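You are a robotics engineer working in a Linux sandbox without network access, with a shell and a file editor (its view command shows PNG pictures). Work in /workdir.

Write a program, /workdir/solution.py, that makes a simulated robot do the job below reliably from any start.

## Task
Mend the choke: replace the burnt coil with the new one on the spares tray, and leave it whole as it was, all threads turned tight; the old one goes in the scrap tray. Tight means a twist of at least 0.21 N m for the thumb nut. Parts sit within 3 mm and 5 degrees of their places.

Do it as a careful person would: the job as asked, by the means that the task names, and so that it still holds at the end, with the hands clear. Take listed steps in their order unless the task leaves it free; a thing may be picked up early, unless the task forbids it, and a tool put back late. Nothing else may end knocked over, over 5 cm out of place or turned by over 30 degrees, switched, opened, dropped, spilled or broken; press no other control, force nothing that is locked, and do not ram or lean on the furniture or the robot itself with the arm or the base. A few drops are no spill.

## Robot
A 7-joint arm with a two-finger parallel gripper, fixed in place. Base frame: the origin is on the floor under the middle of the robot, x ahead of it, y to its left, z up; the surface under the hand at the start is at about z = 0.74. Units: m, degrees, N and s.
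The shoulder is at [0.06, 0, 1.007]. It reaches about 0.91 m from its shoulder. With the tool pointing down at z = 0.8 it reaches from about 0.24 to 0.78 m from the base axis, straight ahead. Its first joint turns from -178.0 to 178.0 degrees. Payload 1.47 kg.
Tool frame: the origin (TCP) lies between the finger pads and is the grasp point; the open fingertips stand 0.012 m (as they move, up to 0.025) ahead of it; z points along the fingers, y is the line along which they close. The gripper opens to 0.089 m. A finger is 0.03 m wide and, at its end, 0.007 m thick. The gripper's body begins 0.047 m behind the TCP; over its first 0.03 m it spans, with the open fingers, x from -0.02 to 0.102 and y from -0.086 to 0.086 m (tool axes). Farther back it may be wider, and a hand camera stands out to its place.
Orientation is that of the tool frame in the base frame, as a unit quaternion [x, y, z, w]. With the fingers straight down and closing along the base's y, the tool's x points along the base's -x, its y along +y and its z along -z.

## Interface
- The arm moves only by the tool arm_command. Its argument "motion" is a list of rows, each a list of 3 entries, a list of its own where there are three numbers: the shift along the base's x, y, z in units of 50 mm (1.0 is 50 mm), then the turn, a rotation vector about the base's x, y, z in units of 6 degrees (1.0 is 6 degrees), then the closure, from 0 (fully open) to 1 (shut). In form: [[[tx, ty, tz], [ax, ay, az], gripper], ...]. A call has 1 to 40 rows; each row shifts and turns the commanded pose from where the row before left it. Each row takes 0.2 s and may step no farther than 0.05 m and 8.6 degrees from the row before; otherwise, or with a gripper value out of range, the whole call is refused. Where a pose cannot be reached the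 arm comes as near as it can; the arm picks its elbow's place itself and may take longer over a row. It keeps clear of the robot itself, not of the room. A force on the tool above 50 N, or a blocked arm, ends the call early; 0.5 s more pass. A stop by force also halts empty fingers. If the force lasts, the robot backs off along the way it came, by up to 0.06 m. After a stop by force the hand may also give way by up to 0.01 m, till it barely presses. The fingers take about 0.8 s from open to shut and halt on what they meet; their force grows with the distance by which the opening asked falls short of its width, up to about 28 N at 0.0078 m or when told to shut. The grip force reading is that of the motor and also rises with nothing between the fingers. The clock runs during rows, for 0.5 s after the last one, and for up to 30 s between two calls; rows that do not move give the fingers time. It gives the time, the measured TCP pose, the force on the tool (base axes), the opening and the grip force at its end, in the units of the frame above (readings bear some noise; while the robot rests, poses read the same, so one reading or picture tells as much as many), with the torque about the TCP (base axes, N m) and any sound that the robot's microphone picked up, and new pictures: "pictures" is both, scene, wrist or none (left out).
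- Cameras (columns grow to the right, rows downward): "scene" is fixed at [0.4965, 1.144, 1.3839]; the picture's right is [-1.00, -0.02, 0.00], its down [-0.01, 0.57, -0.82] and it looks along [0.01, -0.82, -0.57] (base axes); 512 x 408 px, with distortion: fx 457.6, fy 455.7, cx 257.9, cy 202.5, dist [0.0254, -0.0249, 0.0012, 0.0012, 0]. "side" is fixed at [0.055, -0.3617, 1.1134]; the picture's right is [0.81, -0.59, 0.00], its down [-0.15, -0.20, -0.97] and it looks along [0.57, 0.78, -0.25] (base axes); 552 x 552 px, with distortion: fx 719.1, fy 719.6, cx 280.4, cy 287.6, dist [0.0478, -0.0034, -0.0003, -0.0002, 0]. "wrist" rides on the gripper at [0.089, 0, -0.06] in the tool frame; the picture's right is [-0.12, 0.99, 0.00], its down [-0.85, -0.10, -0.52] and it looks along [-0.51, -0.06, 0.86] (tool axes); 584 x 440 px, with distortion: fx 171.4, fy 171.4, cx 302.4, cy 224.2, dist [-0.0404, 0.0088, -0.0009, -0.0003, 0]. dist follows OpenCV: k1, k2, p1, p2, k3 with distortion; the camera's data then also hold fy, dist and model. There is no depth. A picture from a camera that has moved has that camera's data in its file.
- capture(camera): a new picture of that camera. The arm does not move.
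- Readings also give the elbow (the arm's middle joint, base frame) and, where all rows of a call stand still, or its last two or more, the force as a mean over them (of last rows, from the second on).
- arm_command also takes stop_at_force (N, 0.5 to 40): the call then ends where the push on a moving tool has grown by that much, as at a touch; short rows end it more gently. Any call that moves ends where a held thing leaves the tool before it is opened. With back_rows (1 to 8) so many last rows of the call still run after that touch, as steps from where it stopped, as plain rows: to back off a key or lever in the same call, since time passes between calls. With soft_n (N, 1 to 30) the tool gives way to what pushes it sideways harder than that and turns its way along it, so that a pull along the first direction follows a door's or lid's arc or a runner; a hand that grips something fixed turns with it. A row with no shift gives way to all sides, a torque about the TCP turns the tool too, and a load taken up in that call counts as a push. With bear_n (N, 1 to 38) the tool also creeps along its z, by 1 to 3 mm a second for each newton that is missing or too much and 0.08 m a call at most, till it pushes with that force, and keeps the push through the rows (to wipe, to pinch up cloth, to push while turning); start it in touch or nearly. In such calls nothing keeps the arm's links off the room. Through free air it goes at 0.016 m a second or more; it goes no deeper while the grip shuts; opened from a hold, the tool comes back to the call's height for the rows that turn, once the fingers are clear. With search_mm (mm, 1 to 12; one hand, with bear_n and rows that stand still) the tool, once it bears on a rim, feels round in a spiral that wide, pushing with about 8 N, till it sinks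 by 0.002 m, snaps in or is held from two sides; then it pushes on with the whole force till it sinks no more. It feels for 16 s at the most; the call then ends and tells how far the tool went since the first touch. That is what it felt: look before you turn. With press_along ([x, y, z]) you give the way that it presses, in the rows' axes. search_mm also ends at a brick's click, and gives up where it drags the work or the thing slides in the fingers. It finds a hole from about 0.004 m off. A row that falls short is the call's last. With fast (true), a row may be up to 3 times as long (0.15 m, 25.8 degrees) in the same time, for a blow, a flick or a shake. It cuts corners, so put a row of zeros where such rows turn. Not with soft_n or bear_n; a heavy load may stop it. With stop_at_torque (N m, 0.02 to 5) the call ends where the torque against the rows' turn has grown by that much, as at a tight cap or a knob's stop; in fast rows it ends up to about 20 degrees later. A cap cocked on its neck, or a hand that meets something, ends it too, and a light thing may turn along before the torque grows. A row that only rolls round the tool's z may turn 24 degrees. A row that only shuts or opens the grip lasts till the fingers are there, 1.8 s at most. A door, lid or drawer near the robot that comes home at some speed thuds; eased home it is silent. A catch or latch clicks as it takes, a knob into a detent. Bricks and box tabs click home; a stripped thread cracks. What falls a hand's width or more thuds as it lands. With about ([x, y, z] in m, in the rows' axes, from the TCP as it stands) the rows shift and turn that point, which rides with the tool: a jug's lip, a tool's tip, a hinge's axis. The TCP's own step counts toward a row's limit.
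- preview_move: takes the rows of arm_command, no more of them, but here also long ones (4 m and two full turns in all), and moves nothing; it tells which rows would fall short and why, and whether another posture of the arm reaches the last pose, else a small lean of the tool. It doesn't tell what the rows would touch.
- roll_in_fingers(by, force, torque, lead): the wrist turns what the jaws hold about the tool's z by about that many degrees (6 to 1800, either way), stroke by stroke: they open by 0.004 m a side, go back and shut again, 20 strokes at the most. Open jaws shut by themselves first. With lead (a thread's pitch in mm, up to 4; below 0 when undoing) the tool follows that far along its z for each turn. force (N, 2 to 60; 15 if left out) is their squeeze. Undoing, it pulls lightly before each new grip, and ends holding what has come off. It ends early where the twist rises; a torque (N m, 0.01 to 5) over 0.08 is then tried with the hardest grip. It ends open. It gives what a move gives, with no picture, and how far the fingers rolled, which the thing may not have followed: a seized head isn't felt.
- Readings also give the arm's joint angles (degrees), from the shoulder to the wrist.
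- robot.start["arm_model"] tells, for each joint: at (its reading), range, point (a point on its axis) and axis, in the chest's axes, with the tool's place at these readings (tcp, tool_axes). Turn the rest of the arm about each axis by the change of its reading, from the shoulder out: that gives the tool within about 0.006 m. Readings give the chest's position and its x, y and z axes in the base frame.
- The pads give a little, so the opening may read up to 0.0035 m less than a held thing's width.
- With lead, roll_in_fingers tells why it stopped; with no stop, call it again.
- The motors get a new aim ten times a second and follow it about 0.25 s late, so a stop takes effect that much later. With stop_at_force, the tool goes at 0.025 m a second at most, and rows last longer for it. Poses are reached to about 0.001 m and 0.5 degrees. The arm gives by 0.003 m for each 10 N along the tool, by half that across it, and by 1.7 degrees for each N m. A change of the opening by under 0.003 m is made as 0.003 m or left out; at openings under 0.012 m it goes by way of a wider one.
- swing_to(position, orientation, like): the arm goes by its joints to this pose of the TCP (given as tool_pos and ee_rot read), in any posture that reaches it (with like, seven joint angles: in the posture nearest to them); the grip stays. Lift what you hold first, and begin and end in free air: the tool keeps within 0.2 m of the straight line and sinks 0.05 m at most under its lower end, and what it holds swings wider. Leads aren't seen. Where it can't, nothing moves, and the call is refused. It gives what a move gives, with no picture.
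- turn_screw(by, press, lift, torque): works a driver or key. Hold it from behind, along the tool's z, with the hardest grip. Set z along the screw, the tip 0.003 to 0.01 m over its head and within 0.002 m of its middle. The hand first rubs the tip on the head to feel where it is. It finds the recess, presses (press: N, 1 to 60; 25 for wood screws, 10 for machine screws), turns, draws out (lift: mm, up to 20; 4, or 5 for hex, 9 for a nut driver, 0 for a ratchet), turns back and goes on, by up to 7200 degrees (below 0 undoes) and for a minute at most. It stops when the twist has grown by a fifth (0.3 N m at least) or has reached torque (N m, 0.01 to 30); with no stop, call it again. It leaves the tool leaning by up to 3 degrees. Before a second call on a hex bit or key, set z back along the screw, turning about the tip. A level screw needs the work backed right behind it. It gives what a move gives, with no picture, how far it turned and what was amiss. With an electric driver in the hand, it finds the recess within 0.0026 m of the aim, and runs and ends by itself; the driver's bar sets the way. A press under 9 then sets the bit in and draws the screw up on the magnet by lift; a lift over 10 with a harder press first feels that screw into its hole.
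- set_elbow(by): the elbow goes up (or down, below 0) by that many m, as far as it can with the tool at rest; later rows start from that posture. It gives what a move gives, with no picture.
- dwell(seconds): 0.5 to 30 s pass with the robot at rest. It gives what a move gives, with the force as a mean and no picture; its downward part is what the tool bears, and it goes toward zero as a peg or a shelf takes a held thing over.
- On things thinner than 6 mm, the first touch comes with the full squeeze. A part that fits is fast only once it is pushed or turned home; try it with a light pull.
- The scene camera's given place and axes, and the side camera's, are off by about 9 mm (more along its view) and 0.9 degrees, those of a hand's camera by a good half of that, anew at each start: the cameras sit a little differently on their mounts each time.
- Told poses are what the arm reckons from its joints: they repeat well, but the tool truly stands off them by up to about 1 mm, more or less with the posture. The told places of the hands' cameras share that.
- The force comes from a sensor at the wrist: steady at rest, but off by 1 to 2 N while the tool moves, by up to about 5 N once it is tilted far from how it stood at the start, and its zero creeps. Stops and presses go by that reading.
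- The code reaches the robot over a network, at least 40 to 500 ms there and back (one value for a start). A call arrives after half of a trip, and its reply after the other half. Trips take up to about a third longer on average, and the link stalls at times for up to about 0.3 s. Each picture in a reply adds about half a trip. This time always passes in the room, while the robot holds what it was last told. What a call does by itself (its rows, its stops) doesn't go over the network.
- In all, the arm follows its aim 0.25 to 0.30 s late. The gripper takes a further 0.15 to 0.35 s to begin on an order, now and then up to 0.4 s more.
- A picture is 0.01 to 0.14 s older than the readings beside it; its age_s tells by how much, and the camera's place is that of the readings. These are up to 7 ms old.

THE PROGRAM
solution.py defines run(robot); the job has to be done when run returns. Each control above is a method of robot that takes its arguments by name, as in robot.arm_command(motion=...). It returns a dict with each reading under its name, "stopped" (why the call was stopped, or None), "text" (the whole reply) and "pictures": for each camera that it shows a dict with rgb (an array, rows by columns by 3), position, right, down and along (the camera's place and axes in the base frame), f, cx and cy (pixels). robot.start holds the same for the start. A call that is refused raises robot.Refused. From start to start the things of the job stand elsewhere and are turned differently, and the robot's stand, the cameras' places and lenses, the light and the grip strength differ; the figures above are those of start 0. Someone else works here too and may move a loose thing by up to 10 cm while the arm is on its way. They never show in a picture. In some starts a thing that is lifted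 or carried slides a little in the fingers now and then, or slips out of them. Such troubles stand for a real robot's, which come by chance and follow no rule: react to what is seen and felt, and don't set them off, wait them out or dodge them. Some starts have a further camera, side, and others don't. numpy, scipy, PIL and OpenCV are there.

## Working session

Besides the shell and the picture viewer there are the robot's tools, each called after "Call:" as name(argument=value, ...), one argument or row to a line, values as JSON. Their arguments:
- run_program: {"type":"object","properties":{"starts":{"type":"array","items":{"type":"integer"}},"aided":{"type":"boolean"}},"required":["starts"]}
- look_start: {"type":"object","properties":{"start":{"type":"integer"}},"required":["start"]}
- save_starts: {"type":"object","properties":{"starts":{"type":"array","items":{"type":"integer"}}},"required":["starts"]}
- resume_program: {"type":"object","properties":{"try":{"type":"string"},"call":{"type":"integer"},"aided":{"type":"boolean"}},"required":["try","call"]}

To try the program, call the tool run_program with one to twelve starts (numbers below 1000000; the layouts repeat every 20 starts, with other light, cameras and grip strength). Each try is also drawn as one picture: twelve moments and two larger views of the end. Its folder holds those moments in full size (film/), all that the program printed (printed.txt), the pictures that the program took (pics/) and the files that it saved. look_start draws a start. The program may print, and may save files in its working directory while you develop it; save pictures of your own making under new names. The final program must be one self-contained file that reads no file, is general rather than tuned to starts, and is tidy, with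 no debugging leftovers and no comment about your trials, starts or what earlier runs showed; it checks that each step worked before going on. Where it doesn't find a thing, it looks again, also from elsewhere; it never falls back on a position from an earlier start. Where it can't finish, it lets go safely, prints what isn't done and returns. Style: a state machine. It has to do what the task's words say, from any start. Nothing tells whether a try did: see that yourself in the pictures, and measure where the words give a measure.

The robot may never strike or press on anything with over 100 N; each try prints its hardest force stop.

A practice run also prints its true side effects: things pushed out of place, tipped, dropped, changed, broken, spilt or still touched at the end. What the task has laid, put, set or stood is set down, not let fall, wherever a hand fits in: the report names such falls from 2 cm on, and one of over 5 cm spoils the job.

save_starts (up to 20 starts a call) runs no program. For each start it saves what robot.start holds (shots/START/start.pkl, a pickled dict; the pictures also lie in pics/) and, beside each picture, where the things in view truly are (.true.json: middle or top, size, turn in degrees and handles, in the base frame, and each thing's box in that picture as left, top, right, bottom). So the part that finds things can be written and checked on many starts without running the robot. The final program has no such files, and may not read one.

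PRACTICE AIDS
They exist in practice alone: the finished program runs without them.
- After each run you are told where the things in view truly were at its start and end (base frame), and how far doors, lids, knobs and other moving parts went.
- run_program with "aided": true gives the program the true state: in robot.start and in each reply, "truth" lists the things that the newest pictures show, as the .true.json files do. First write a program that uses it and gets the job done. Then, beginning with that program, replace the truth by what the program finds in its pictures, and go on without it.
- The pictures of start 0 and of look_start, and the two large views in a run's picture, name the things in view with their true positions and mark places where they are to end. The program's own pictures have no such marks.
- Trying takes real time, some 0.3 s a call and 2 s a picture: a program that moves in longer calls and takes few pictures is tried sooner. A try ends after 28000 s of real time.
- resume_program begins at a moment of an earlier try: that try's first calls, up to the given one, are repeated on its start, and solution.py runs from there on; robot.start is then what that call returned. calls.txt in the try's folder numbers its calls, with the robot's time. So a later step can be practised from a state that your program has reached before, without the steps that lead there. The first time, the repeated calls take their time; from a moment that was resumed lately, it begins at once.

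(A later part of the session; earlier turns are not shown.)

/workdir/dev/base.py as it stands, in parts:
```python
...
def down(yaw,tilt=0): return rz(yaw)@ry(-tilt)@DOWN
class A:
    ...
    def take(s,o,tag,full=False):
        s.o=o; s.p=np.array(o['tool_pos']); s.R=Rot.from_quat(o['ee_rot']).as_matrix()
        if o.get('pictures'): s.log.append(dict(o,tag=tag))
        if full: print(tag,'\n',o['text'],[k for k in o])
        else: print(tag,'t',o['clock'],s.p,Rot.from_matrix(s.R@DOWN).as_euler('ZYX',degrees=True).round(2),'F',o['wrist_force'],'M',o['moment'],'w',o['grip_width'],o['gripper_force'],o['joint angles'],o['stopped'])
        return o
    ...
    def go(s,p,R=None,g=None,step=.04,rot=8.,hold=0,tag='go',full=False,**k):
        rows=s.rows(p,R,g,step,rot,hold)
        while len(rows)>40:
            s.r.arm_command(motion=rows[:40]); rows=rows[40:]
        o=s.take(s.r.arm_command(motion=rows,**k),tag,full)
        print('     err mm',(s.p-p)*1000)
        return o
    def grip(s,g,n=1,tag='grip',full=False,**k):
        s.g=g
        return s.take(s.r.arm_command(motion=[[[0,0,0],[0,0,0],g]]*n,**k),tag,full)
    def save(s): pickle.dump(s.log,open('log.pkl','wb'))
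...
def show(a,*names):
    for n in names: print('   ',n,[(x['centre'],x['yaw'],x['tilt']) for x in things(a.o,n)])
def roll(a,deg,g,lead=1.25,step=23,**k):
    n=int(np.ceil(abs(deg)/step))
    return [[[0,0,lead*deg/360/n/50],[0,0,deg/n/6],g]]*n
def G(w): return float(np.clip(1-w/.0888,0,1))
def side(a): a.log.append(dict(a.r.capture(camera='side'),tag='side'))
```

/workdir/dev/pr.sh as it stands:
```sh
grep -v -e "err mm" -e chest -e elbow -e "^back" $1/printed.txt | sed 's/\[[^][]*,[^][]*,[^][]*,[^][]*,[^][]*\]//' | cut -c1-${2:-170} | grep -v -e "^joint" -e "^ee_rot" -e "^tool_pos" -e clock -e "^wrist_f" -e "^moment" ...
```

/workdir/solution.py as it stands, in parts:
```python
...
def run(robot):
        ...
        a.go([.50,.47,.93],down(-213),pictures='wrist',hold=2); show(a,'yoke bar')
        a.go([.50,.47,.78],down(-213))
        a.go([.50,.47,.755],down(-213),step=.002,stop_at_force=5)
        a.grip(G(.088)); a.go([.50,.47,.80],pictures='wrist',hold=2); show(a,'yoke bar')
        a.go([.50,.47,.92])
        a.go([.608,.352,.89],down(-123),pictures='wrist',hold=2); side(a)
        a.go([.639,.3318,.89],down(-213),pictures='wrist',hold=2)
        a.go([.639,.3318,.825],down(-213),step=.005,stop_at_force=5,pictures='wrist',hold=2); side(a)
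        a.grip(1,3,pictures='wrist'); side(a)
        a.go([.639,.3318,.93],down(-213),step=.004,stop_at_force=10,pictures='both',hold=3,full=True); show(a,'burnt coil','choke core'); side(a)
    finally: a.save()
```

View /workdir/view/a.png

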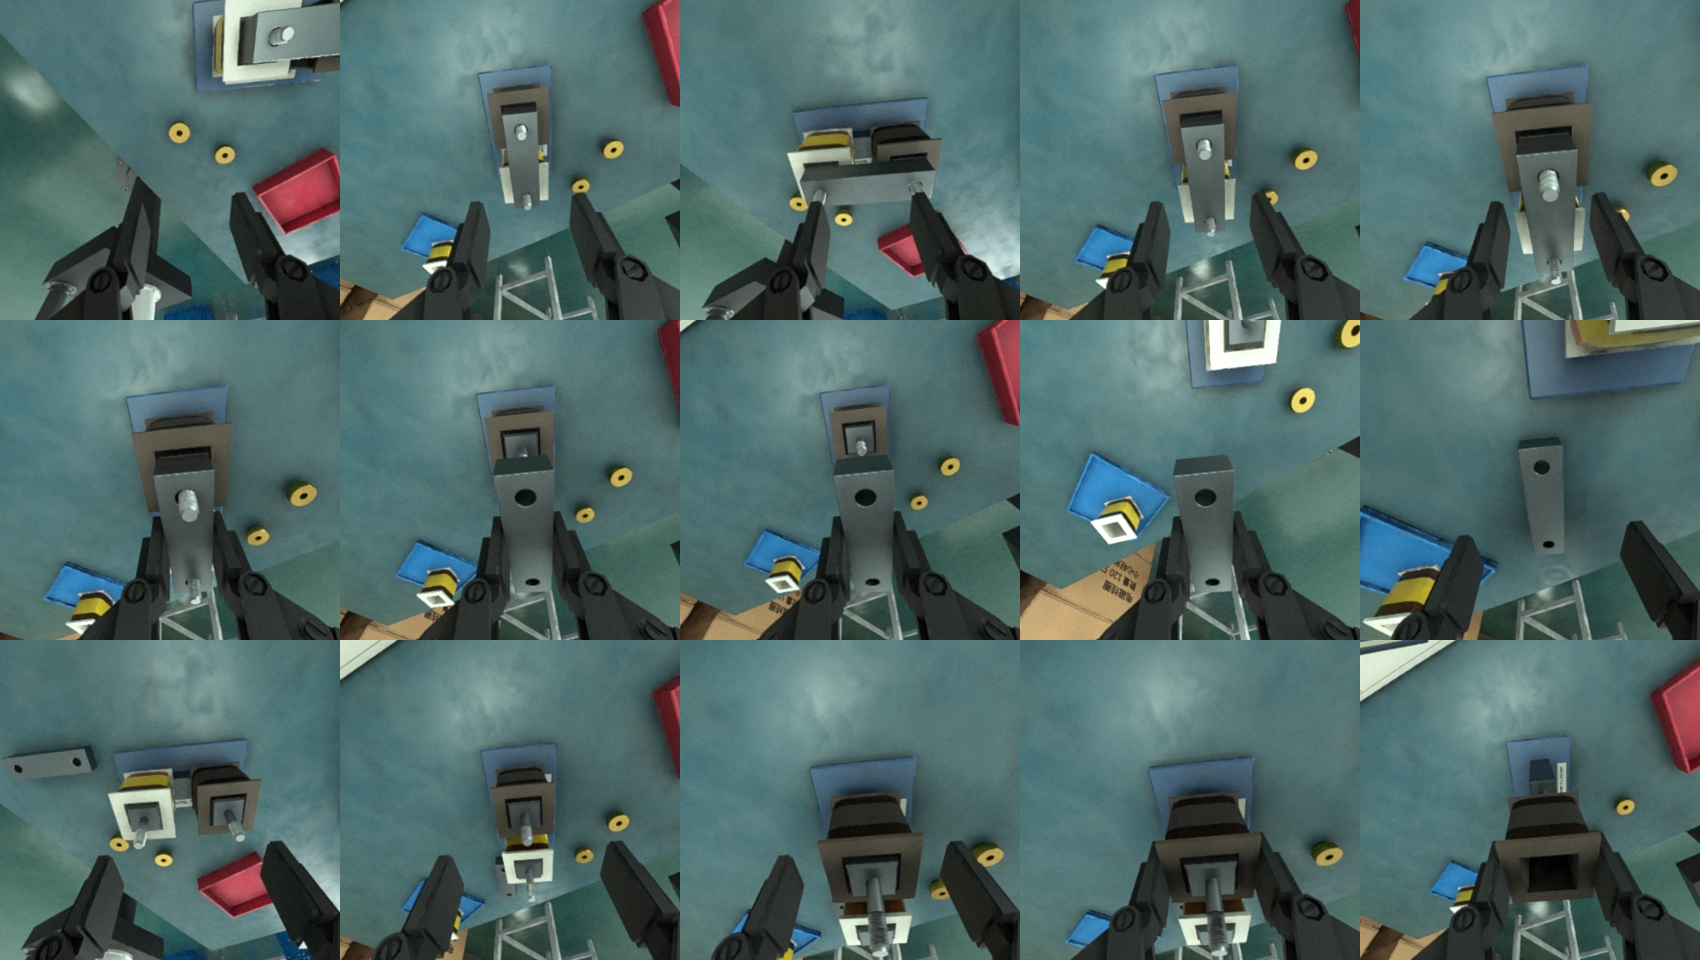

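View /workdir/view/b.png

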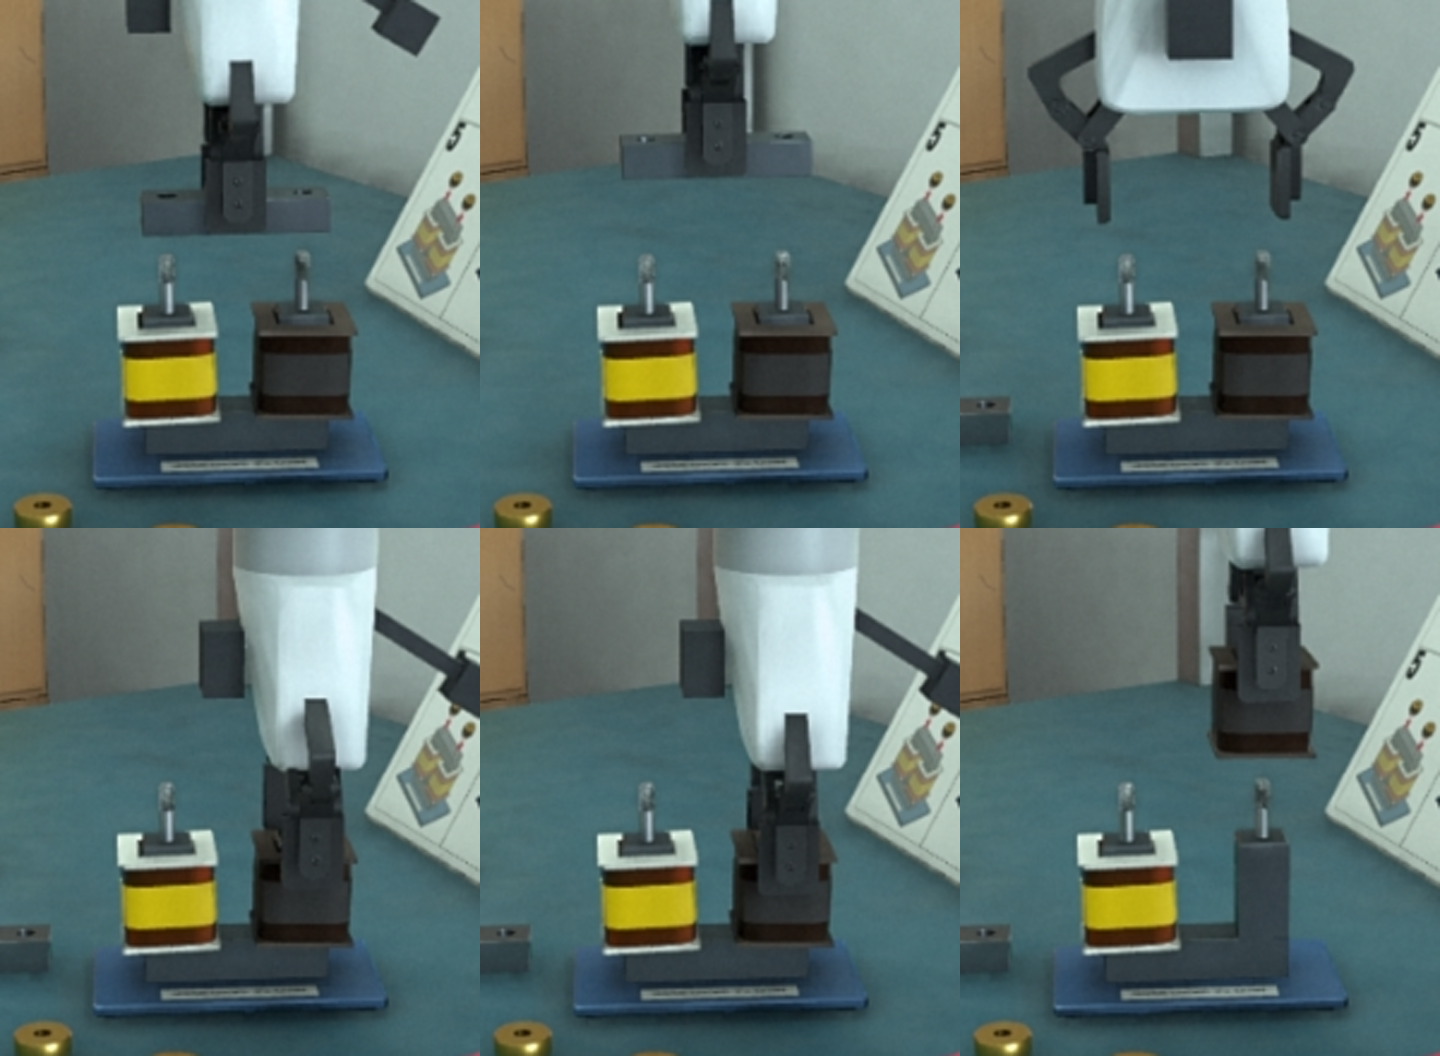

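```bash
cd /workdir; cat > dev/e5.py <<'E'
def run(robot):
    a=A(robot)
    try:
        a.go([.639,.3318,.89],down(-213),pictures='wrist',hold=2)
        a.go([.639,.3318,.82],down(-213),step=.003,stop_at_force=6,pictures='wrist'); show(a,'burnt coil')
        a.grip(0); a.go([.639,.3318,.92]); a.go([.50,.47,.92]); a.go([.50,.47,.80],g=G(.055)); a.go([.50,.47,.768],down(-213),step=.005)
        a.grip(1); a.go([.5,.47,.92]); a.go([.608,.352,.92],down(-213)); a.go([.6077,.3519,.889],down(-213),pictures='wrist',hold=2)
        o=a.go([.6077,.3519,.848],down(-213),step=.002,stop_at_force=6,pictures='wrist'); show(a,'yoke bar')
        if a.p[2]>.858: return
        a.grip(G(.05)); a.go([.608,.352,.92]); a.go([.4702,.3307,.92],down(-123)); a.go([.4702,.3307,.79],down(-123)); a.go([.4702,.3307,.768],down(-123),step=.005)
        a.grip(1); a.go([.47,.33,.92]); a.go([.639,.3315,.92],down(-123),pictures='wrist',hold=2); show(a,'thumb nut')
        for dx in (3,2,1.5,1,-3,-2,-1.5,-1,0):
            a.go([.639+dx/1000,.3315,.892],down(-123),tag='up',pictures='wrist'); show(a,'thumb nut')
            a.go([.639+dx/1000,.3315,.874],down(-123),step=.001,stop_at_force=3,tag=f'dx{dx}')
            a.grip(1,3)
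        side(a)
        a.take(robot.arm_command(motion=roll(a,120,1,0)),'rev')
        for i in range(8):
            o=a.take(robot.arm_command(motion=roll(a,-299,1,step=23 if i<5 else 8),stop_at_torque=.15,pictures='wrist'),'end'); show(a,'thumb nut')
            if o['stopped']: break
            a.take(robot.arm_command(motion=[[Z,Z,.55]]+roll(a,299,.55,0)),'back'); a.grip(1)
        print(o['text'])
        a.grip(1,3)
        for i in range(10):
            a.take(robot.arm_command(motion=roll(a,-2,1,0,step=1)+[[Z,Z,1]]*2,pictures='wrist'),'small'); show(a,'thumb nut','choke core')
    finally: a.save()
E
cat dev/base.py dev/e5.py > solution.py; tail -1 runs/006_start0/calls.txt
```

```text
126 257.4 s capture
```

Call:
resume_program(
  try="006_start0",
  call=126,
  aided=true,
)

```text
start 0: the program ran to its end; ended at 282 s after 12 calls; force stops 0; side effects: ck yoke is still touched; picture: runs/007_start0/film.png
truly, at the start (base frame, m): choke core middle [0.608, 0.352, 0.799], turned -33.0 degrees; coil middle [0.577, 0.372, 0.797], turned -33.0 degrees; coil middle [0.493, 0.652, 0.77], turned 68.0 degrees; yoke bar middle [0.608, 0.352, 0.836], turned -33.0 degrees; thumb nut middle [0.577, 0.372, 0.854], turned -33.0 degrees; thumb nut middle [0.639, 0.332, 0.854], turned -33.0 degrees; burnt coil middle [0.639, 0.331, 0.797], turned -33.0 degrees; scrap tray top [0.566, 0.101, 0.744], turned -90.0 degrees; scrap tray middle [0.566, 0.101, 0.753], turned -90.0 degrees
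truly, at the end (base frame, m): choke core middle [0.608, 0.352, 0.799], turned -33.0 degrees; coil middle [0.577, 0.372, 0.797], turned -33.0 degrees; coil middle [0.493, 0.652, 0.77], turned 68.0 degrees; yoke bar middle [0.609, 0.351, 0.852], turned -33.0 degrees; thumb nut middle [0.501, 0.261, 0.748], turned -48.0 degrees; thumb nut middle [0.47, 0.331, 0.748], turned -70.0 degrees; burnt coil middle [0.639, 0.332, 0.797], turned -33.0 degrees; scrap tray top [0.566, 0.101, 0.744], turned -90.0 degrees; scrap tray middle [0.566, 0.101, 0.753], turned -90.0 degrees; leaflet middle [0.91, 0.314, 0.873], turned -106.0 degrees; spares tray middle [0.513, 0.649, 0.746], turned -75.0 degrees
0.7, 59.6, -61.5, 63.0, 50.1, 82.0, 41.7] None
     err mm [ 0.1 -1.4 -0.3]
go t 263.4 [0.6386 0.3313 0.8381] [146.76   0.32   0.26] F [-0.7, -2.6, -3.6] M [-0.08, -0.01, -0.08] w 0.0524 28.2 [61.5, 62.4, -58.9, 66.6, 51.0, 76.3, 40.9] stopped in row 20: the force on the tool changed by as much as was asked; the commanded pose now lies on the row's line, as far along as the tool got
     err mm [-0.4 -0.5 18.1]
    burnt coil [([0.639, 0.332, 0.809], -33.0, 1)]
grip t 264.9 [0.6389 0.3328 0.8386] [147.23   0.08  -0.14] F [0.1, 0.1, 0.0] M [-0.01, 0.03, -0.01] w 0.0888 0.1 [61.4, 62.3, -58.7, 66.6, 51.1, 76.1, 40.4] None
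go t 266.1 [0.6388 0.3316 0.9199] [147.12   0.08  -0.14] F [0.2, 0.3, -0.2] M [-0.04, 0.04, -0.01] w 0.0888 0.0 [58.8, 57.0, -59.5, 59.5, 46.5, 84.7, 43.4] None
     err mm [-0.2 -0.2 -0.1]
go t 268.4 [0.5005 0.4705 0.9198] [147.12   0.08  -0.14] F [0.3, 0.1, 0.1] M [-0.02, 0.05, -0.01] w 0.0888 0.0 [82.4, 54.0, -63.3, 69.6, 46.7, 82.1, 57.6] None
     err mm [ 0.5  0.5 -0.2]
go t 270.4 [0.4994 0.4704 0.8001] [147.12   0.22  -0.06] F [0.4, 0.1, 0.0] M [-0.01, 0.07, -0.02] w 0.0549 0.1 [83.5, 61.7, -58.5, 77.3, 53.1, 69.6, 53.9] None
     err mm [-0.6  0.4  0.1]
go t 272.4 [0.4995 0.4698 0.7679] [146.65   0.11  -0.03] F [0.1, 0.1, 0.1] M [-0.01, 0.03, -0.01] w 0.0549 0.0 [82.7, 64.0, -56.2, 77.9, 54.4, 66.5, 53.8] None
     err mm [-0.5 -0.2 -0.1]
grip t 274.4 [0.4993 0.4694 0.7682] [146.76   0.08  -0.14] F [-0.8, 0.8, 0.1] M [0.0, -0.01, -0.01] w 0.0272 27.5 [82.8, 63.9, -56.2, 78.1, 54.4, 66.4, 53.6] None
go t 275.7 [0.5005 0.47   0.918 ] [146.65   0.07   0.22] F [-0.3, 0.6, -4.2] M [-0.07, 0.0, 0.0] w 0.0272 27.6 [81.9, 53.7, -62.3, 69.5, 46.0, 81.9, 58.3] None
     err mm [ 0.5  0.  -2. ]
go t 277.2 [0.6084 0.3525 0.921 ] [147.26   0.22  -0.06] F [0.7, 0.4, -3.8] M [-0.04, 0.08, -0.01] w 0.0272 27.2 [66.0, 54.4, -61.5, 66.6, 46.0, 82.6, 44.4] None
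     err mm [0.4 0.5 1. ]
go t 278.4 [0.6078 0.3516 0.8895] [146.9   -0.25  -0.04] F [0.2, 0.5, -3.6] M [-0.07, 0.04, -0.01] w 0.0272 27.5 [67.2, 56.8, -62.0, 69.6, 48.8, 80.0, 43.1] None
     err mm [ 0.1 -0.3  0.5]
go t 281.6 [0.6073 0.3512 0.8702] [146.9   -0.33   0.1 ] F [-0.1, 0.5, -3.6] M [-0.05, 0.04, 0.0] w 0.0272 27.3 [67.4, 57.6, -60.8, 71.3, 49.2, 77.7, 42.6] stopped in row 13: the force on the tool changed by as much as was asked; the commanded pose now lies on the row's line, as far along as the tool got
     err mm [-0.4 -0.7 22.2]
    yoke bar [([0.609, 0.351, 0.852], -33.0, 0)]
```

```bash
cd /workdir; sh dev/pr.sh runs/007_start0 150 | sed 's/(\[0.501, 0.261, 0.748\], -48.0, 0), //' | grep -v "^go"
```

```text
start t 257.4 [0.6392 0.3325 0.9311] [147.37  -0.05   0.25] F [0.3, 0.1, -3.9] M [-0.01, 0.07, -0.01] w 0.0524 27.3  None
    burnt coil [([0.639, 0.332, 0.809], -33.0, 1)]
grip t 264.9 [0.6389 0.3328 0.8386] [147.23   0.08  -0.14] F [0.1, 0.1, 0.0] M [-0.01, 0.03, -0.01] w 0.0888 0.1  None
grip t 274.4 [0.4993 0.4694 0.7682] [146.76   0.08  -0.14] F [-0.8, 0.8, 0.1] M [0.0, -0.01, -0.01] w 0.0272 27.5  None
    yoke bar [([0.609, 0.351, 0.852], -33.0, 0)]
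```

```bash
cd /workdir; python3 - <<'E'
s=open('/workdir/dev/e5.py').read()
i=s.index("        a.go([.639,.3318,.89]"); j=s.index("        if a.p[2]>.858")
s=s[:i]+'''        a.grip(1,3,pictures='wrist'); side(a)
        for k in range(18):
            o=a.take(robot.arm_command(motion=[[[0,0,-.02],Z,1]]+[[Z,Z,1]]*2),'dn')
            if o['wrist_force'][2]>12: break
        a.grip(1,3,pictures='wrist'); side(a); show(a,'yoke bar')
        if a.p[2]>.858:
            a.take(robot.arm_command(motion=[[Z,Z,1]]*10,bear_n=10,search_mm=3,pictures='wrist'),'search',full=True)
'''+s[j:]
open('/workdir/dev/e5.py','w').write(s)
E
cat dev/base.py dev/e5.py > solution.py; tail -1 runs/007_start0/calls.txt
```

```text
138 281.6 s arm_command
```

Call:
resume_program(
  try="007_start0",
  call=138,
  aided=true,
)

```text
start 0: the program ran to its end; ended at 429 s after 86 calls; force stops 0; side effects: ck core is still touched; picture: runs/008_start0/film.png
truly, at the start (base frame, m): choke core middle [0.608, 0.352, 0.799], turned -33.0 degrees; coil middle [0.577, 0.372, 0.797], turned -33.0 degrees; coil middle [0.493, 0.652, 0.77], turned 68.0 degrees; yoke bar middle [0.608, 0.352, 0.836], turned -33.0 degrees; thumb nut middle [0.577, 0.372, 0.854], turned -33.0 degrees; thumb nut middle [0.639, 0.332, 0.854], turned -33.0 degrees; burnt coil middle [0.639, 0.331, 0.797], turned -33.0 degrees; scrap tray top [0.566, 0.101, 0.744], turned -90.0 degrees; scrap tray middle [0.566, 0.101, 0.753], turned -90.0 degrees
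truly, at the end (base frame, m): choke core middle [0.607, 0.35, 0.799], turned -35.0 degrees; coil middle [0.577, 0.371, 0.797], turned -35.0 degrees; coil middle [0.493, 0.652, 0.77], turned 68.0 degrees; yoke bar middle [0.608, 0.35, 0.836], turned -34.0 degrees; thumb nut middle [0.501, 0.261, 0.748], turned -48.0 degrees; thumb nut middle [0.67, 0.359, 0.757], turned 131.0 degrees; burnt coil middle [0.638, 0.329, 0.797], turned -35.0 degrees; scrap tray top [0.566, 0.101, 0.744], turned -90.0 degrees; leaflet middle [0.91, 0.314, 0.873], turned -106.0 degrees; scrap tray middle [0.566, 0.101, 0.753], turned -90.0 degrees; spares tray middle [0.513, 0.649, 0.746], turned -75.0 degrees
8], -48.0, 0), ([0.67, 0.359, 0.757], 131.0, 0)]
    choke core [([0.607, 0.35, 0.799], -35.0, 0)]
small t 418.9 [0.6393 0.3272 0.8776] [-30.13   0.27  -0.31] F [0.3, 0.2, 0.2] M [-0.07, 0.06, 0.07] w 0.0081 28.2 [45.7, 47.9, -27.4, 65.9, 21.2, 71.3, -130.5] None
    thumb nut [([0.501, 0.261, 0.748], -48.0, 0), ([0.67, 0.359, 0.757], 131.0, 0)]
    choke core [([0.607, 0.35, 0.799], -35.0, 0)]
small t 420.3 [0.6393 0.3271 0.8776] [-32.05   0.27  -0.32] F [0.4, 0.3, 0.1] M [-0.06, 0.08, 0.06] w 0.0081 28.1 [45.8, 47.9, -27.6, 65.9, 21.4, 71.3, -128.7] None
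    thumb nut [([0.501, 0.261, 0.748], -48.0, 0), ([0.67, 0.359, 0.757], 131.0, 0)]
    choke core [([0.607, 0.35, 0.799], -35.0, 0)]
small t 421.8 [0.6393 0.327  0.8776] [-33.97   0.23  -0.43] F [-0.5, -1.9, 0.3] M [-0.1, 0.11, 0.06] w 0.0081 28.2 [45.9, 48.1, -27.9, 65.7, 21.6, 71.5, -126.8] None
    thumb nut [([0.501, 0.261, 0.748], -48.0, 0), ([0.67, 0.359, 0.757], 131.0, 0)]
    choke core [([0.607, 0.35, 0.799], -35.0, 0)]
small t 423.2 [0.6395 0.327  0.8776] [-36.25   0.36  -0.36] F [-0.8, -2.2, 0.6] M [-0.13, 0.09, 0.05] w 0.0081 27.9 [45.9, 48.2, -28.1, 65.5, 21.9, 71.7, -124.7] None
    thumb nut [([0.501, 0.261, 0.748], -48.0, 0), ([0.67, 0.359, 0.757], 131.0, 0)]
    choke core [([0.607, 0.35, 0.799], -35.0, 0)]
small t 424.6 [0.6395 0.327  0.8776] [-38.18   0.17  -0.55] F [-1.3, -2.2, 0.5] M [-0.11, 0.03, 0.03] w 0.0081 27.9 [46.2, 48.3, -28.4, 65.5, 21.9, 71.8, -122.7] None
    thumb nut [([0.501, 0.261, 0.748], -48.0, 0), ([0.67, 0.359, 0.757], 131.0, 0)]
    choke core [([0.607, 0.35, 0.799], -35.0, 0)]
small t 426.1 [0.6394 0.327  0.8776] [-40.24   0.27  -0.59] F [-0.9, -2.4, 0.6] M [-0.12, 0.09, 0.02] w 0.0081 28.2 [46.3, 48.4, -28.6, 65.4, 22.1, 71.9, -120.8] None
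    thumb nut [([0.501, 0.261, 0.748], -48.0, 0), ([0.67, 0.359, 0.757], 131.0, 0)]
    choke core [([0.607, 0.35, 0.799], -35.0, 0)]
small t 427.5 [0.6394 0.3269 0.8776] [-41.94   0.26  -0.59] F [-0.8, -2.5, 0.5] M [-0.11, 0.1, 0.03] w 0.0081 27.6 [46.3, 48.5, -28.8, 65.3, 22.4, 72.0, -119.2] None
    thumb nut [([0.501, 0.261, 0.748], -48.0, 0), ([0.67, 0.359, 0.757], 131.0, 0)]
    choke core [([0.607, 0.35, 0.799], -35.0, 0)]
small t 428.9 [0.6392 0.3267 0.8776] [-44.31   0.21  -0.09] F [0.0, -2.7, 0.3] M [-0.11, 0.11, 0.02] w 0.0081 28.1 [46.8, 48.0, -29.2, 66.4, 22.6, 71.1, -117.2] None
    thumb nut [([0.501, 0.261, 0.748], -48.0, 0), ([0.67, 0.359, 0.757], 131.0, 0)]
    choke core [([0.607, 0.35, 0.799], -35.0, 0)]
```

```bash
cd /workdir; sh dev/pr.sh runs/008_start0 150 | sed 's/(\[0.501, 0.261, 0.748\], -48.0, 0), //' | grep -v "^go"
```

```text
start t 281.6 [0.6073 0.3513 0.8703] [146.9   -0.33   0.1 ] F [-0.1, 0.5, -3.6] M [-0.05, 0.04, 0.0] w 0.0272 27.5  stopped in row 13: the force on th
grip t 282.8 [0.6074 0.3517 0.8713] [146.9   -0.36  -0.01] F [-0.2, 0.7, -3.5] M [-0.04, 0.02, -0.01] w 0.0272 27.8  None
dn t 284.1 [0.6076 0.3514 0.8696] [146.9   -0.36  -0.01] F [-0.1, 0.6, -3.5] M [-0.05, 0.02, -0.01] w 0.0272 28.3  None
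dn t 285.3 [0.6076 0.3514 0.8693] [146.9   -0.25  -0.04] F [0.1, 0.4, -3.5] M [-0.03, 0.05, -0.01] w 0.0272 27.3  None
dn t 286.5 [0.6075 0.3516 0.8679] [146.9   -0.25  -0.04] F [0.1, 0.4, -3.6] M [-0.05, 0.06, -0.01] w 0.0272 27.9  None
dn t 287.7 [0.6074 0.3516 0.8666] [146.9   -0.25  -0.04] F [0.0, 0.6, -3.4] M [-0.09, 0.04, -0.01] w 0.0272 27.7  None
dn t 288.9 [0.6074 0.3517 0.8664] [146.9   -0.25  -0.04] F [0.1, 0.5, -3.6] M [-0.06, 0.04, -0.01] w 0.0272 27.4  None
dn t 290.1 [0.6072 0.3514 0.8648] [146.9   -0.25  -0.04] F [0.3, 0.4, -3.5] M [-0.05, 0.07, 0.0] w 0.0272 27.8  None
dn t 291.3 [0.6073 0.3517 0.8633] [146.9   -0.25  -0.04] F [0.0, 0.3, -3.4] M [-0.04, 0.02, 0.0] w 0.0272 28.4  None
dn t 292.5 [0.6073 0.3517 0.8631] [146.9   -0.25  -0.04] F [0.2, 0.3, -3.4] M [-0.04, 0.07, -0.01] w 0.0272 27.8  None
dn t 293.7 [0.6074 0.3516 0.8619] [146.9   -0.25  -0.04] F [0.0, 0.3, -3.5] M [-0.05, 0.01, -0.01] w 0.0272 27.4  None
dn t 294.9 [0.6074 0.3515 0.8606] [146.9   -0.25  -0.04] F [0.2, 0.5, -3.5] M [-0.07, 0.06, -0.01] w 0.0272 27.4  None
dn t 296.1 [0.6074 0.3516 0.8604] [146.9   -0.25  -0.04] F [0.1, 0.5, -3.6] M [-0.07, 0.04, -0.01] w 0.0272 27.2  None
dn t 297.3 [0.6073 0.3516 0.8591] [146.9   -0.25  -0.04] F [0.0, 0.3, -3.6] M [-0.04, 0.03, 0.0] w 0.0272 27.6  None
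dn t 298.4 [0.6074 0.3517 0.8577] [146.9   -0.25  -0.04] F [0.3, 0.5, -3.5] M [-0.07, 0.05, -0.01] w 0.0272 28.2  None
dn t 299.6 [0.6074 0.3517 0.8565] [146.9   -0.25  -0.04] F [0.2, 0.4, -3.5] M [-0.05, 0.05, 0.0] w 0.0272 28.1  None
dn t 300.8 [0.6074 0.3518 0.8566] [146.9   -0.25  -0.04] F [0.2, 0.4, -3.5] M [-0.06, 0.04, -0.02] w 0.0272 28.1  None
dn t 302.0 [0.6074 0.352  0.8554] [146.9   -0.25  -0.04] F [0.1, 0.5, -3.6] M [-0.06, 0.03, -0.01] w 0.0272 27.8  None
dn t 303.2 [0.6076 0.3519 0.8544] [146.9   -0.25  -0.04] F [0.2, 0.6, -2.7] M [-0.07, 0.01, 0.01] w 0.0272 28.0  None
dn t 304.4 [0.6077 0.352  0.8543] [146.9   -0.11   0.03] F [-0.4, 1.0, -0.9] M [-0.14, -0.05, 0.0] w 0.0272 28.4  None
grip t 305.6 [0.6076 0.3519 0.8543] [146.9   -0.11   0.03] F [-0.4, 0.7, -0.4] M [-0.15, -0.01, -0.04] w 0.0272 28.0  None
    yoke bar [([0.609, 0.352, 0.836], -33.0, 0)]
grip t 307.0 [0.6074 0.3519 0.8534] [146.9   -0.11   0.03] F [0.2, 0.3, 0.1] M [-0.05, 0.05, -0.01] w 0.0501 0.0  None
grip t 316.0 [0.4692 0.3307 0.7673] [-123.18   -0.05    0.1 ] F [-0.1, 0.3, 0.2] M [-0.04, 0.02, -0.01] w 0.0293 28.1  None
    thumb nut [([0.64, 0.332, 0.901], -70.0, 0)]
up t 320.4 [0.6426 0.3315 0.8914] [-122.77   -0.01    0.26] F [0.3, 0.2, -0.9] M [-0.03, 0.06, -0.01] w 0.0293 27.9  None
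    thumb nut [([0.643, 0.332, 0.873], -69.0, 0)]
dx3 t 323.0 [0.6426 0.332  0.885 ] [-122.77    0.1     0.05] F [0.0, 0.3, 0.5] M [-0.08, 0.04, -0.02] w 0.0293 27.4  stopped in row 10: the force on t
grip t 324.2 [0.6426 0.332  0.885 ] [-122.77    0.1     0.05] F [0.0, 0.3, 0.1] M [-0.06, 0.05, -0.01] w 0.0293 27.2  None
up t 325.0 [0.6407 0.3303 0.8911] [-123.18   -0.35   -0.32] F [0.5, 0.0, -0.7] M [-0.01, 0.07, -0.01] w 0.0293 27.8  None
    thumb nut [([0.641, 0.331, 0.873], -70.0, 1)]
dx2 t 327.8 [0.6404 0.3319 0.8842] [-123.18   -0.05    0.1 ] F [-0.5, 0.0, 0.0] M [-0.06, 0.07, -0.01] w 0.0293 27.7  stopped in row 11: the force on 
grip t 329.0 [0.6405 0.3319 0.8844] [-123.18   -0.05    0.1 ] F [-0.2, 0.2, -0.2] M [-0.06, 0.08, -0.02] w 0.0293 27.9  None
up t 329.8 [0.6407 0.3312 0.8917] [-123.18    0.15    0.21] F [0.3, 0.3, -0.6] M [-0.04, 0.05, -0.02] w 0.0293 27.9  None
    thumb nut [([0.641, 0.332, 0.873], -70.0, 0)]
dx1.5 t 332.7 [0.6401 0.3312 0.8836] [-122.77   -0.05    0.1 ] F [-0.7, 0.0, -0.2] M [-0.06, 0.05, -0.01] w 0.0293 28.2  stopped in row 11: the force 
grip t 333.9 [0.6404 0.3312 0.8841] [-122.77    0.1     0.05] F [-0.3, 0.1, -0.4] M [-0.04, 0.05, -0.02] w 0.0293 27.7  None
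up t 334.8 [0.6406 0.3314 0.8923] [-123.18   -0.15   -0.21] F [0.5, 0.3, -0.6] M [-0.04, 0.08, -0.01] w 0.0293 28.0  None
    thumb nut [([0.641, 0.332, 0.874], -70.0, 1)]
dx1 t 337.8 [0.6397 0.3315 0.883 ] [-123.13   -0.25   -0.26] F [-0.4, -0.1, -0.4] M [-0.09, 0.05, 0.0] w 0.0293 27.8  stopped in row 12: the force on 
grip t 338.9 [0.6399 0.3317 0.8834] [-123.13   -0.15   -0.21] F [-0.1, 0.1, -0.3] M [-0.08, 0.05, 0.0] w 0.0293 27.6  None
up t 339.7 [0.6361 0.3315 0.8912] [-122.61    0.15    0.21] F [0.4, 0.4, -0.5] M [-0.06, 0.07, -0.01] w 0.0293 27.8  None
    thumb nut [([0.636, 0.332, 0.873], -69.0, 0)]
dx-3 t 342.8 [0.6377 0.331  0.883 ] [-122.61    0.15    0.21] F [1.2, 0.1, 0.5] M [-0.03, 0.02, -0.01] w 0.0293 28.4  stopped in row 12: the force on 
grip t 343.9 [0.6367 0.3318 0.8841] [-122.61    0.09    0.31] F [1.7, -0.6, 0.4] M [-0.08, 0.02, -0.02] w 0.0293 28.0  None
up t 344.7 [0.6361 0.3311 0.8908] [-123.13   -0.15   -0.21] F [0.2, 0.4, -0.8] M [-0.07, 0.04, -0.02] w 0.0293 27.6  None
    thumb nut [([0.636, 0.332, 0.872], -70.0, 1)]
dx-2 t 348.0 [0.6385 0.3306 0.8789] [-123.13    0.31   -0.09] F [0.9, 0.3, 0.4] M [-0.08, 0.03, -0.01] w 0.0293 28.4  stopped in row 13: the force on 
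grip t 349.2 [0.6384 0.3306 0.8789] [-123.18    0.26    0.01] F [2.8, 0.0, -0.1] M [-0.08, 0.02, 0.01] w 0.0293 27.7  None
up t 349.9 [0.6367 0.3344 0.8964] [-122.77    0.3     0.16] F [-0.3, 0.9, 2.0] M [-0.1, 0.0, -0.02] w 0.0293 27.5  None
    thumb nut [([0.637, 0.335, 0.878], -69.0, 1)]
dx-1.5 t 352.7 [0.637  0.332  0.8847] [-122.87   -0.1    -0.05] F [0.1, 0.5, 0.5] M [-0.09, 0.03, -0.01] w 0.0293 27.6  stopped in row 11: the force o
grip t 353.9 [0.637  0.332  0.8847] [-122.87   -0.1    -0.05] F [0.2, 0.3, 0.2] M [-0.06, 0.05, -0.01] w 0.0293 27.9  None
up t 354.6 [0.6376 0.3304 0.8914] [-123.38   -0.2    -0.11] F [0.1, 0.3, -0.7] M [-0.04, 0.04, -0.02] w 0.0293 28.2  None
    thumb nut [([0.638, 0.331, 0.873], -70.0, 0)]
dx-1 t 357.5 [0.6382 0.3319 0.8845] [-122.87   -0.1    -0.05] F [0.2, 0.3, 0.6] M [-0.06, 0.05, -0.01] w 0.0293 28.1  stopped in row 11: the force on 
grip t 358.7 [0.6382 0.3319 0.8845] [-122.87   -0.1    -0.05] F [0.1, 0.3, 0.3] M [-0.06, 0.04, -0.01] w 0.0293 27.9  None
up t 359.4 [0.6389 0.3316 0.8918] [-123.03   -0.1    -0.05] F [0.3, 0.5, -0.7] M [-0.06, 0.06, -0.01] w 0.0293 28.5  None
    thumb nut [([0.639, 0.332, 0.873], -70.0, 0)]
dx0 t 362.3 [0.639  0.331  0.8846] [-122.87   -0.1    -0.05] F [-0.3, 0.4, 0.5] M [-0.06, 0.04, -0.02] w 0.0293 27.7  stopped in row 11: the force on 
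grip t 363.5 [0.6391 0.3311 0.8846] [-122.87   -0.1    -0.05] F [0.0, 0.2, 0.2] M [-0.06, 0.05, -0.01] w 0.0293 28.2  None
rev t 365.4 [0.6387 0.3317 0.8844] [-3.09  0.34 -0.01] F [-0.1, 0.5, 0.0] M [-0.05, 0.03, -0.02] w 0.0293 28.0  None
end t 368.6 [0.6386 0.3317 0.8847] [58.    0.47 -0.13] F [0.8, 0.7, 2.4] M [-0.04, 0.07, 0.0] w 0.0293 28.4  None
    thumb nut [([0.639, 0.333, 0.866], 111.0, 0)]
grip t 373.9 [0.6388 0.3308 0.883 ] [-3.09  0.23 -0.01] F [0.2, 0.4, -0.1] M [-0.06, 0.05, -0.01] w 0.0 20.8  None
end t 377.1 [0.6385 0.3319 0.8822] [57.74  0.31 -0.09] F [0.3, 0.6, 0.1] M [-0.08, 0.04, -0.01] w 0.0 20.1  None
    thumb nut [([0.67, 0.359, 0.757], 131.0, 0)]
grip t 382.7 [0.639  0.3318 0.8825] [-3.09  0.34 -0.01] F [0.5, 0.5, 0.1] M [-0.08, 0.09, 0.0] w 0.0 22.8  None
end t 385.9 [0.6387 0.3321 0.8822] [57.64  0.16 -0.05] F [0.4, 0.8, 2.7] M [-0.05, 0.05, -0.03] w 0.0 22.6  None
    thumb nut [([0.67, 0.359, 0.757], 131.0, 0)]
grip t 391.7 [0.6388 0.3319 0.8818] [-3.32  0.35  0.1 ] F [0.2, 0.9, 2.1] M [-0.04, 0.06, 0.0] w 0.0 23.1  None
end t 394.9 [0.6389 0.3313 0.882 ] [57.49  0.21 -0.15] F [-0.6, 0.7, 6.8] M [-0.08, 0.08, 0.0] w 0.0 22.6  None
    thumb nut [([0.67, 0.359, 0.757], 131.0, 0)]
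grip t 401.3 [0.6386 0.3286 0.8784] [-3.32  0.45 -0.13] F [-1.3, -3.1, 0.2] M [-0.08, 0.08, -0.01] w 0.0081 27.6  None
end t 406.3 [0.6388 0.3302 0.8789] [57.64  0.3   0.17] F [-0.7, -2.3, 2.0] M [-0.08, 0.09, 0.06] w 0.0081 27.8  None
    thumb nut [([0.67, 0.359, 0.757], 131.0, 0)]
grip t 411.8 [0.6391 0.3283 0.8778] [-3.32  0.45 -0.24] F [-1.3, -3.2, 0.6] M [-0.12, 0.1, -0.01] w 0.0081 28.1  None
end t 413.4 [0.6392 0.3275 0.8776] [-24.37   0.29  -0.3 ] F [0.1, 0.2, 0.4] M [-0.1, 0.05, 0.02] w 0.0081 27.4  stopped in row 4: the torque grew by t
    thumb nut [([0.67, 0.359, 0.757], 131.0, 0)]
stopped in row 4: the torque grew by the amount asked; the commanded pose is now the measured one
grip t 414.6 [0.6392 0.3275 0.8776] [-24.37   0.29  -0.3 ] F [-0.1, 0.9, 0.3] M [-0.11, 0.05, 0.04] w 0.0081 27.7  None
small t 416.0 [0.6393 0.3274 0.8776] [-26.24   0.28  -0.3 ] F [0.5, 0.3, -0.1] M [-0.07, 0.05, 0.08] w 0.0081 28.4  None
    thumb nut [([0.67, 0.359, 0.757], 131.0, 0)]
    choke core [([0.607, 0.35, 0.799], -35.0, 0)]
small t 417.5 [0.6393 0.3273 0.8776] [-28.13   0.28  -0.31] F [0.5, 0.2, 0.1] M [-0.07, 0.07, 0.07] w 0.0081 28.2  None
    thumb nut [([0.67, 0.359, 0.757], 131.0, 0)]
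    choke core [([0.607, 0.35, 0.799], -35.0, 0)]
small t 418.9 [0.6393 0.3272 0.8776] [-30.13   0.27  -0.31] F [0.3, 0.2, 0.2] M [-0.07, 0.06, 0.07] w 0.0081 28.2  None
    thumb nut [([0.67, 0.359, 0.757], 131.0, 0)]
    choke core [([0.607, 0.35, 0.799], -35.0, 0)]
small t 420.3 [0.6393 0.3271 0.8776] [-32.05   0.27  -0.32] F [0.4, 0.3, 0.1] M [-0.06, 0.08, 0.06] w 0.0081 28.1  None
    thumb nut [([0.67, 0.359, 0.757], 131.0, 0)]
    choke core [([0.607, 0.35, 0.799], -35.0, 0)]
small t 421.8 [0.6393 0.327  0.8776] [-33.97   0.23  -0.43] F [-0.5, -1.9, 0.3] M [-0.1, 0.11, 0.06] w 0.0081 28.2  None
    thumb nut [([0.67, 0.359, 0.757], 131.0, 0)]
    choke core [([0.607, 0.35, 0.799], -35.0, 0)]
small t 423.2 [0.6395 0.327  0.8776] [-36.25   0.36  -0.36] F [-0.8, -2.2, 0.6] M [-0.13, 0.09, 0.05] w 0.0081 27.9  None
    thumb nut [([0.67, 0.359, 0.757], 131.0, 0)]
    choke core [([0.607, 0.35, 0.799], -35.0, 0)]
small t 424.6 [0.6395 0.327  0.8776] [-38.18   0.17  -0.55] F [-1.3, -2.2, 0.5] M [-0.11, 0.03, 0.03] w 0.0081 27.9  None
    thumb nut [([0.67, 0.359, 0.757], 131.0, 0)]
    choke core [([0.607, 0.35, 0.799], -35.0, 0)]
small t 426.1 [0.6394 0.327  0.8776] [-40.24   0.27  -0.59] F [-0.9, -2.4, 0.6] M [-0.12, 0.09, 0.02] w 0.0081 28.2  None
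    thumb nut [([0.67, 0.359, 0.757], 131.0, 0)]
    choke core [([0.607, 0.35, 0.799], -35.0, 0)]
small t 427.5 [0.6394 0.3269 0.8776] [-41.94   0.26  -0.59] F [-0.8, -2.5, 0.5] M [-0.11, 0.1, 0.03] w 0.0081 27.6  None
    thumb nut [([0.67, 0.359, 0.757], 131.0, 0)]
    choke core [([0.607, 0.35, 0.799], -35.0, 0)]
small t 428.9 [0.6392 0.3267 0.8776] [-44.31   0.21  -0.09] F [0.0, -2.7, 0.3] M [-0.11, 0.11, 0.02] w 0.0081 28.1  None
    thumb nut [([0.67, 0.359, 0.757], 131.0, 0)]
    choke core [([0.607, 0.35, 0.799], -35.0, 0)]
```

```bash
cd /workdir; cat > dev/e6.py <<'E'
def run(robot):
    a=A(robot)
    try:
        for dx,dy in ((2,0),(0,2),(-1.5,-1.5),(0,0)):
            a.go([.639+dx/1000,.331+dy/1000,.888],down(-123),tag='up',pictures='wrist',hold=2); show(a,'thumb nut')
            o=a.take(robot.arm_command(motion=[[Z,Z,1]]*10,bear_n=4,search_mm=3,pictures='wrist'),f'search {dx} {dy}')
            print({k:v for k,v in o.items() if k not in robot.start})
            show(a,'thumb nut')
            if dx or dy: a.go(a.p*[1,1,0]+[0,0,.89],step=.002,tag='lift')
        side(a)
        if a.p[2]>.881: return
        for i in range(8):
            o=a.take(robot.arm_command(motion=roll(a,-299 if i else -180,1,step=23 if i<5 else 8),stop_at_torque=.15,pictures='wrist'),'end'); show(a,'thumb nut')
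            if o['stopped']: break
            a.take(robot.arm_command(motion=[[Z,Z,.55]]+roll(a,299,.55,0)),'back'); a.grip(1)
        a.grip(1,3)
        for i in range(10):
            o=a.take(robot.arm_command(motion=roll(a,-2,1,0,step=1)+[[Z,Z,1]]*2,pictures='wrist'),'small'); show(a,'thumb nut')
        show(a,'choke core')
    finally: a.save()
E
cat dev/base.py dev/e6.py > solution.py; grep -e " 31[6-9]\." -e " 320\." runs/008_start0/calls.txt
```

```text
166 316.0 s arm_command
167 317.4 s arm_command
168 319.4 s arm_command
169 320.4 s arm_command
```

Call:
resume_program(
  try="008_start0",
  call=168,
  aided=true,
)

```text
start 0: the program ran to its end; ended at 431 s after 42 calls; force stops 0; side effects: ck nut2 is still touched; picture: runs/009_start0/film.png
truly, at the start (base frame, m): choke core middle [0.608, 0.352, 0.799], turned -33.0 degrees; coil middle [0.577, 0.372, 0.797], turned -33.0 degrees; coil middle [0.493, 0.652, 0.77], turned 68.0 degrees; yoke bar middle [0.608, 0.352, 0.836], turned -33.0 degrees; thumb nut middle [0.577, 0.372, 0.854], turned -33.0 degrees; thumb nut middle [0.639, 0.332, 0.854], turned -33.0 degrees; burnt coil middle [0.639, 0.331, 0.797], turned -33.0 degrees; scrap tray top [0.566, 0.101, 0.744], turned -90.0 degrees; scrap tray middle [0.566, 0.101, 0.753], turned -90.0 degrees
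truly, at the end (base frame, m): choke core middle [0.608, 0.352, 0.799], turned -33.0 degrees; coil middle [0.577, 0.372, 0.797], turned -33.0 degrees; coil middle [0.493, 0.652, 0.77], turned 68.0 degrees; yoke bar middle [0.608, 0.351, 0.836], turned -34.0 degrees; thumb nut middle [0.501, 0.261, 0.748], turned -48.0 degrees; thumb nut middle [0.639, 0.332, 0.854], turned -122.0 degrees; burnt coil middle [0.639, 0.332, 0.797], turned -33.0 degrees; scrap tray top [0.566, 0.101, 0.744], turned -90.0 degrees; leaflet middle [0.91, 0.314, 0.873], turned -106.0 degrees; scrap tray middle [0.566, 0.101, 0.753], turned -90.0 degrees; spares tray middle [0.513, 0.649, 0.746], turned -75.0 degrees
  0.23    0.01] F [3.1, 0.0, 0.1] M [0.15, 0.17, -0.06] w 0.0283 27.8 [57.8, 55.2, -50.3, 66.1, 40.7, 75.2, 8.1] None
    thumb nut [([0.501, 0.261, 0.748], -48.0, 0), ([0.639, 0.332, 0.854], -108.0, 0)]
small t 419.6 [0.6387 0.3304 0.8716] [-178.97    0.23    0.  ] F [0.8, 0.0, 0.3] M [-0.02, 0.12, 0.09] w 0.0283 28.1 [57.9, 55.3, -50.5, 66.1, 40.9, 75.3, 10.1] None
    thumb nut [([0.501, 0.261, 0.748], -48.0, 0), ([0.639, 0.332, 0.854], -110.0, 0)]
small t 421.0 [0.6387 0.3304 0.8716] [179.08   0.34  -0.  ] F [0.4, 0.3, 0.2] M [-0.16, 0.02, 0.11] w 0.0283 28.2 [57.9, 55.4, -50.7, 66.0, 41.0, 75.4, 12.1] None
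    thumb nut [([0.501, 0.261, 0.748], -48.0, 0), ([0.639, 0.332, 0.854], -112.0, 0)]
small t 422.4 [0.6387 0.3304 0.8716] [177.36   0.34  -0.01] F [0.5, 0.2, 0.3] M [0.08, 0.15, 0.07] w 0.0283 28.3 [58.0, 55.5, -50.8, 66.0, 41.2, 75.4, 13.8] None
    thumb nut [([0.501, 0.261, 0.748], -48.0, 0), ([0.639, 0.332, 0.854], -113.0, 0)]
small t 423.9 [0.6387 0.3304 0.8716] [175.3    0.34  -0.01] F [0.3, 0.4, 0.1] M [-0.15, 0.03, 0.15] w 0.0283 28.3 [58.1, 55.6, -51.0, 66.0, 41.3, 75.5, 15.7] None
    thumb nut [([0.501, 0.261, 0.748], -48.0, 0), ([0.639, 0.332, 0.854], -115.0, 0)]
small t 425.3 [0.6388 0.3304 0.8716] [173.23   0.01   0.11] F [0.5, 0.1, 0.1] M [-0.14, 0.02, 0.17] w 0.0279 27.6 [57.7, 55.9, -51.0, 65.3, 41.5, 76.2, 17.9] None
    thumb nut [([0.501, 0.261, 0.748], -48.0, 0), ([0.639, 0.332, 0.854], -116.0, 0)]
small t 426.7 [0.6388 0.3304 0.8716] [171.4    0.12   0.11] F [0.5, 0.2, 0.1] M [-0.09, 0.08, 0.27] w 0.0279 27.4 [57.8, 56.0, -51.2, 65.3, 41.6, 76.2, 19.7] None
    thumb nut [([0.501, 0.261, 0.748], -48.0, 0), ([0.639, 0.332, 0.854], -118.0, 0)]
small t 428.2 [0.6388 0.3304 0.8716] [169.56   0.12   0.1 ] F [-0.2, -0.1, 0.7] M [0.01, 0.17, 0.18] w 0.0279 28.1 [57.9, 56.1, -51.4, 65.3, 41.8, 76.3, 21.5] None
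    thumb nut [([0.501, 0.261, 0.748], -48.0, 0), ([0.639, 0.332, 0.854], -119.0, 0)]
small t 429.6 [0.6388 0.3304 0.8716] [167.71   0.13   0.1 ] F [0.4, 0.2, 0.3] M [-0.04, 0.18, 0.25] w 0.0279 27.5 [58.0, 56.1, -51.6, 65.3, 41.9, 76.3, 23.2] None
    thumb nut [([0.501, 0.261, 0.748], -48.0, 0), ([0.639, 0.332, 0.854], -120.0, 0)]
small t 431.0 [0.6389 0.3304 0.8716] [165.64   0.13   0.1 ] F [0.0, 0.1, 0.1] M [-0.08, -0.03, 0.31] w 0.0279 27.5 [58.1, 56.2, -51.8, 65.3, 42.1, 76.4, 25.3] None
    thumb nut [([0.501, 0.261, 0.748], -48.0, 0), ([0.639, 0.332, 0.854], -122.0, 0)]
    choke core [([0.608, 0.352, 0.799], -33.0, 0)]
```

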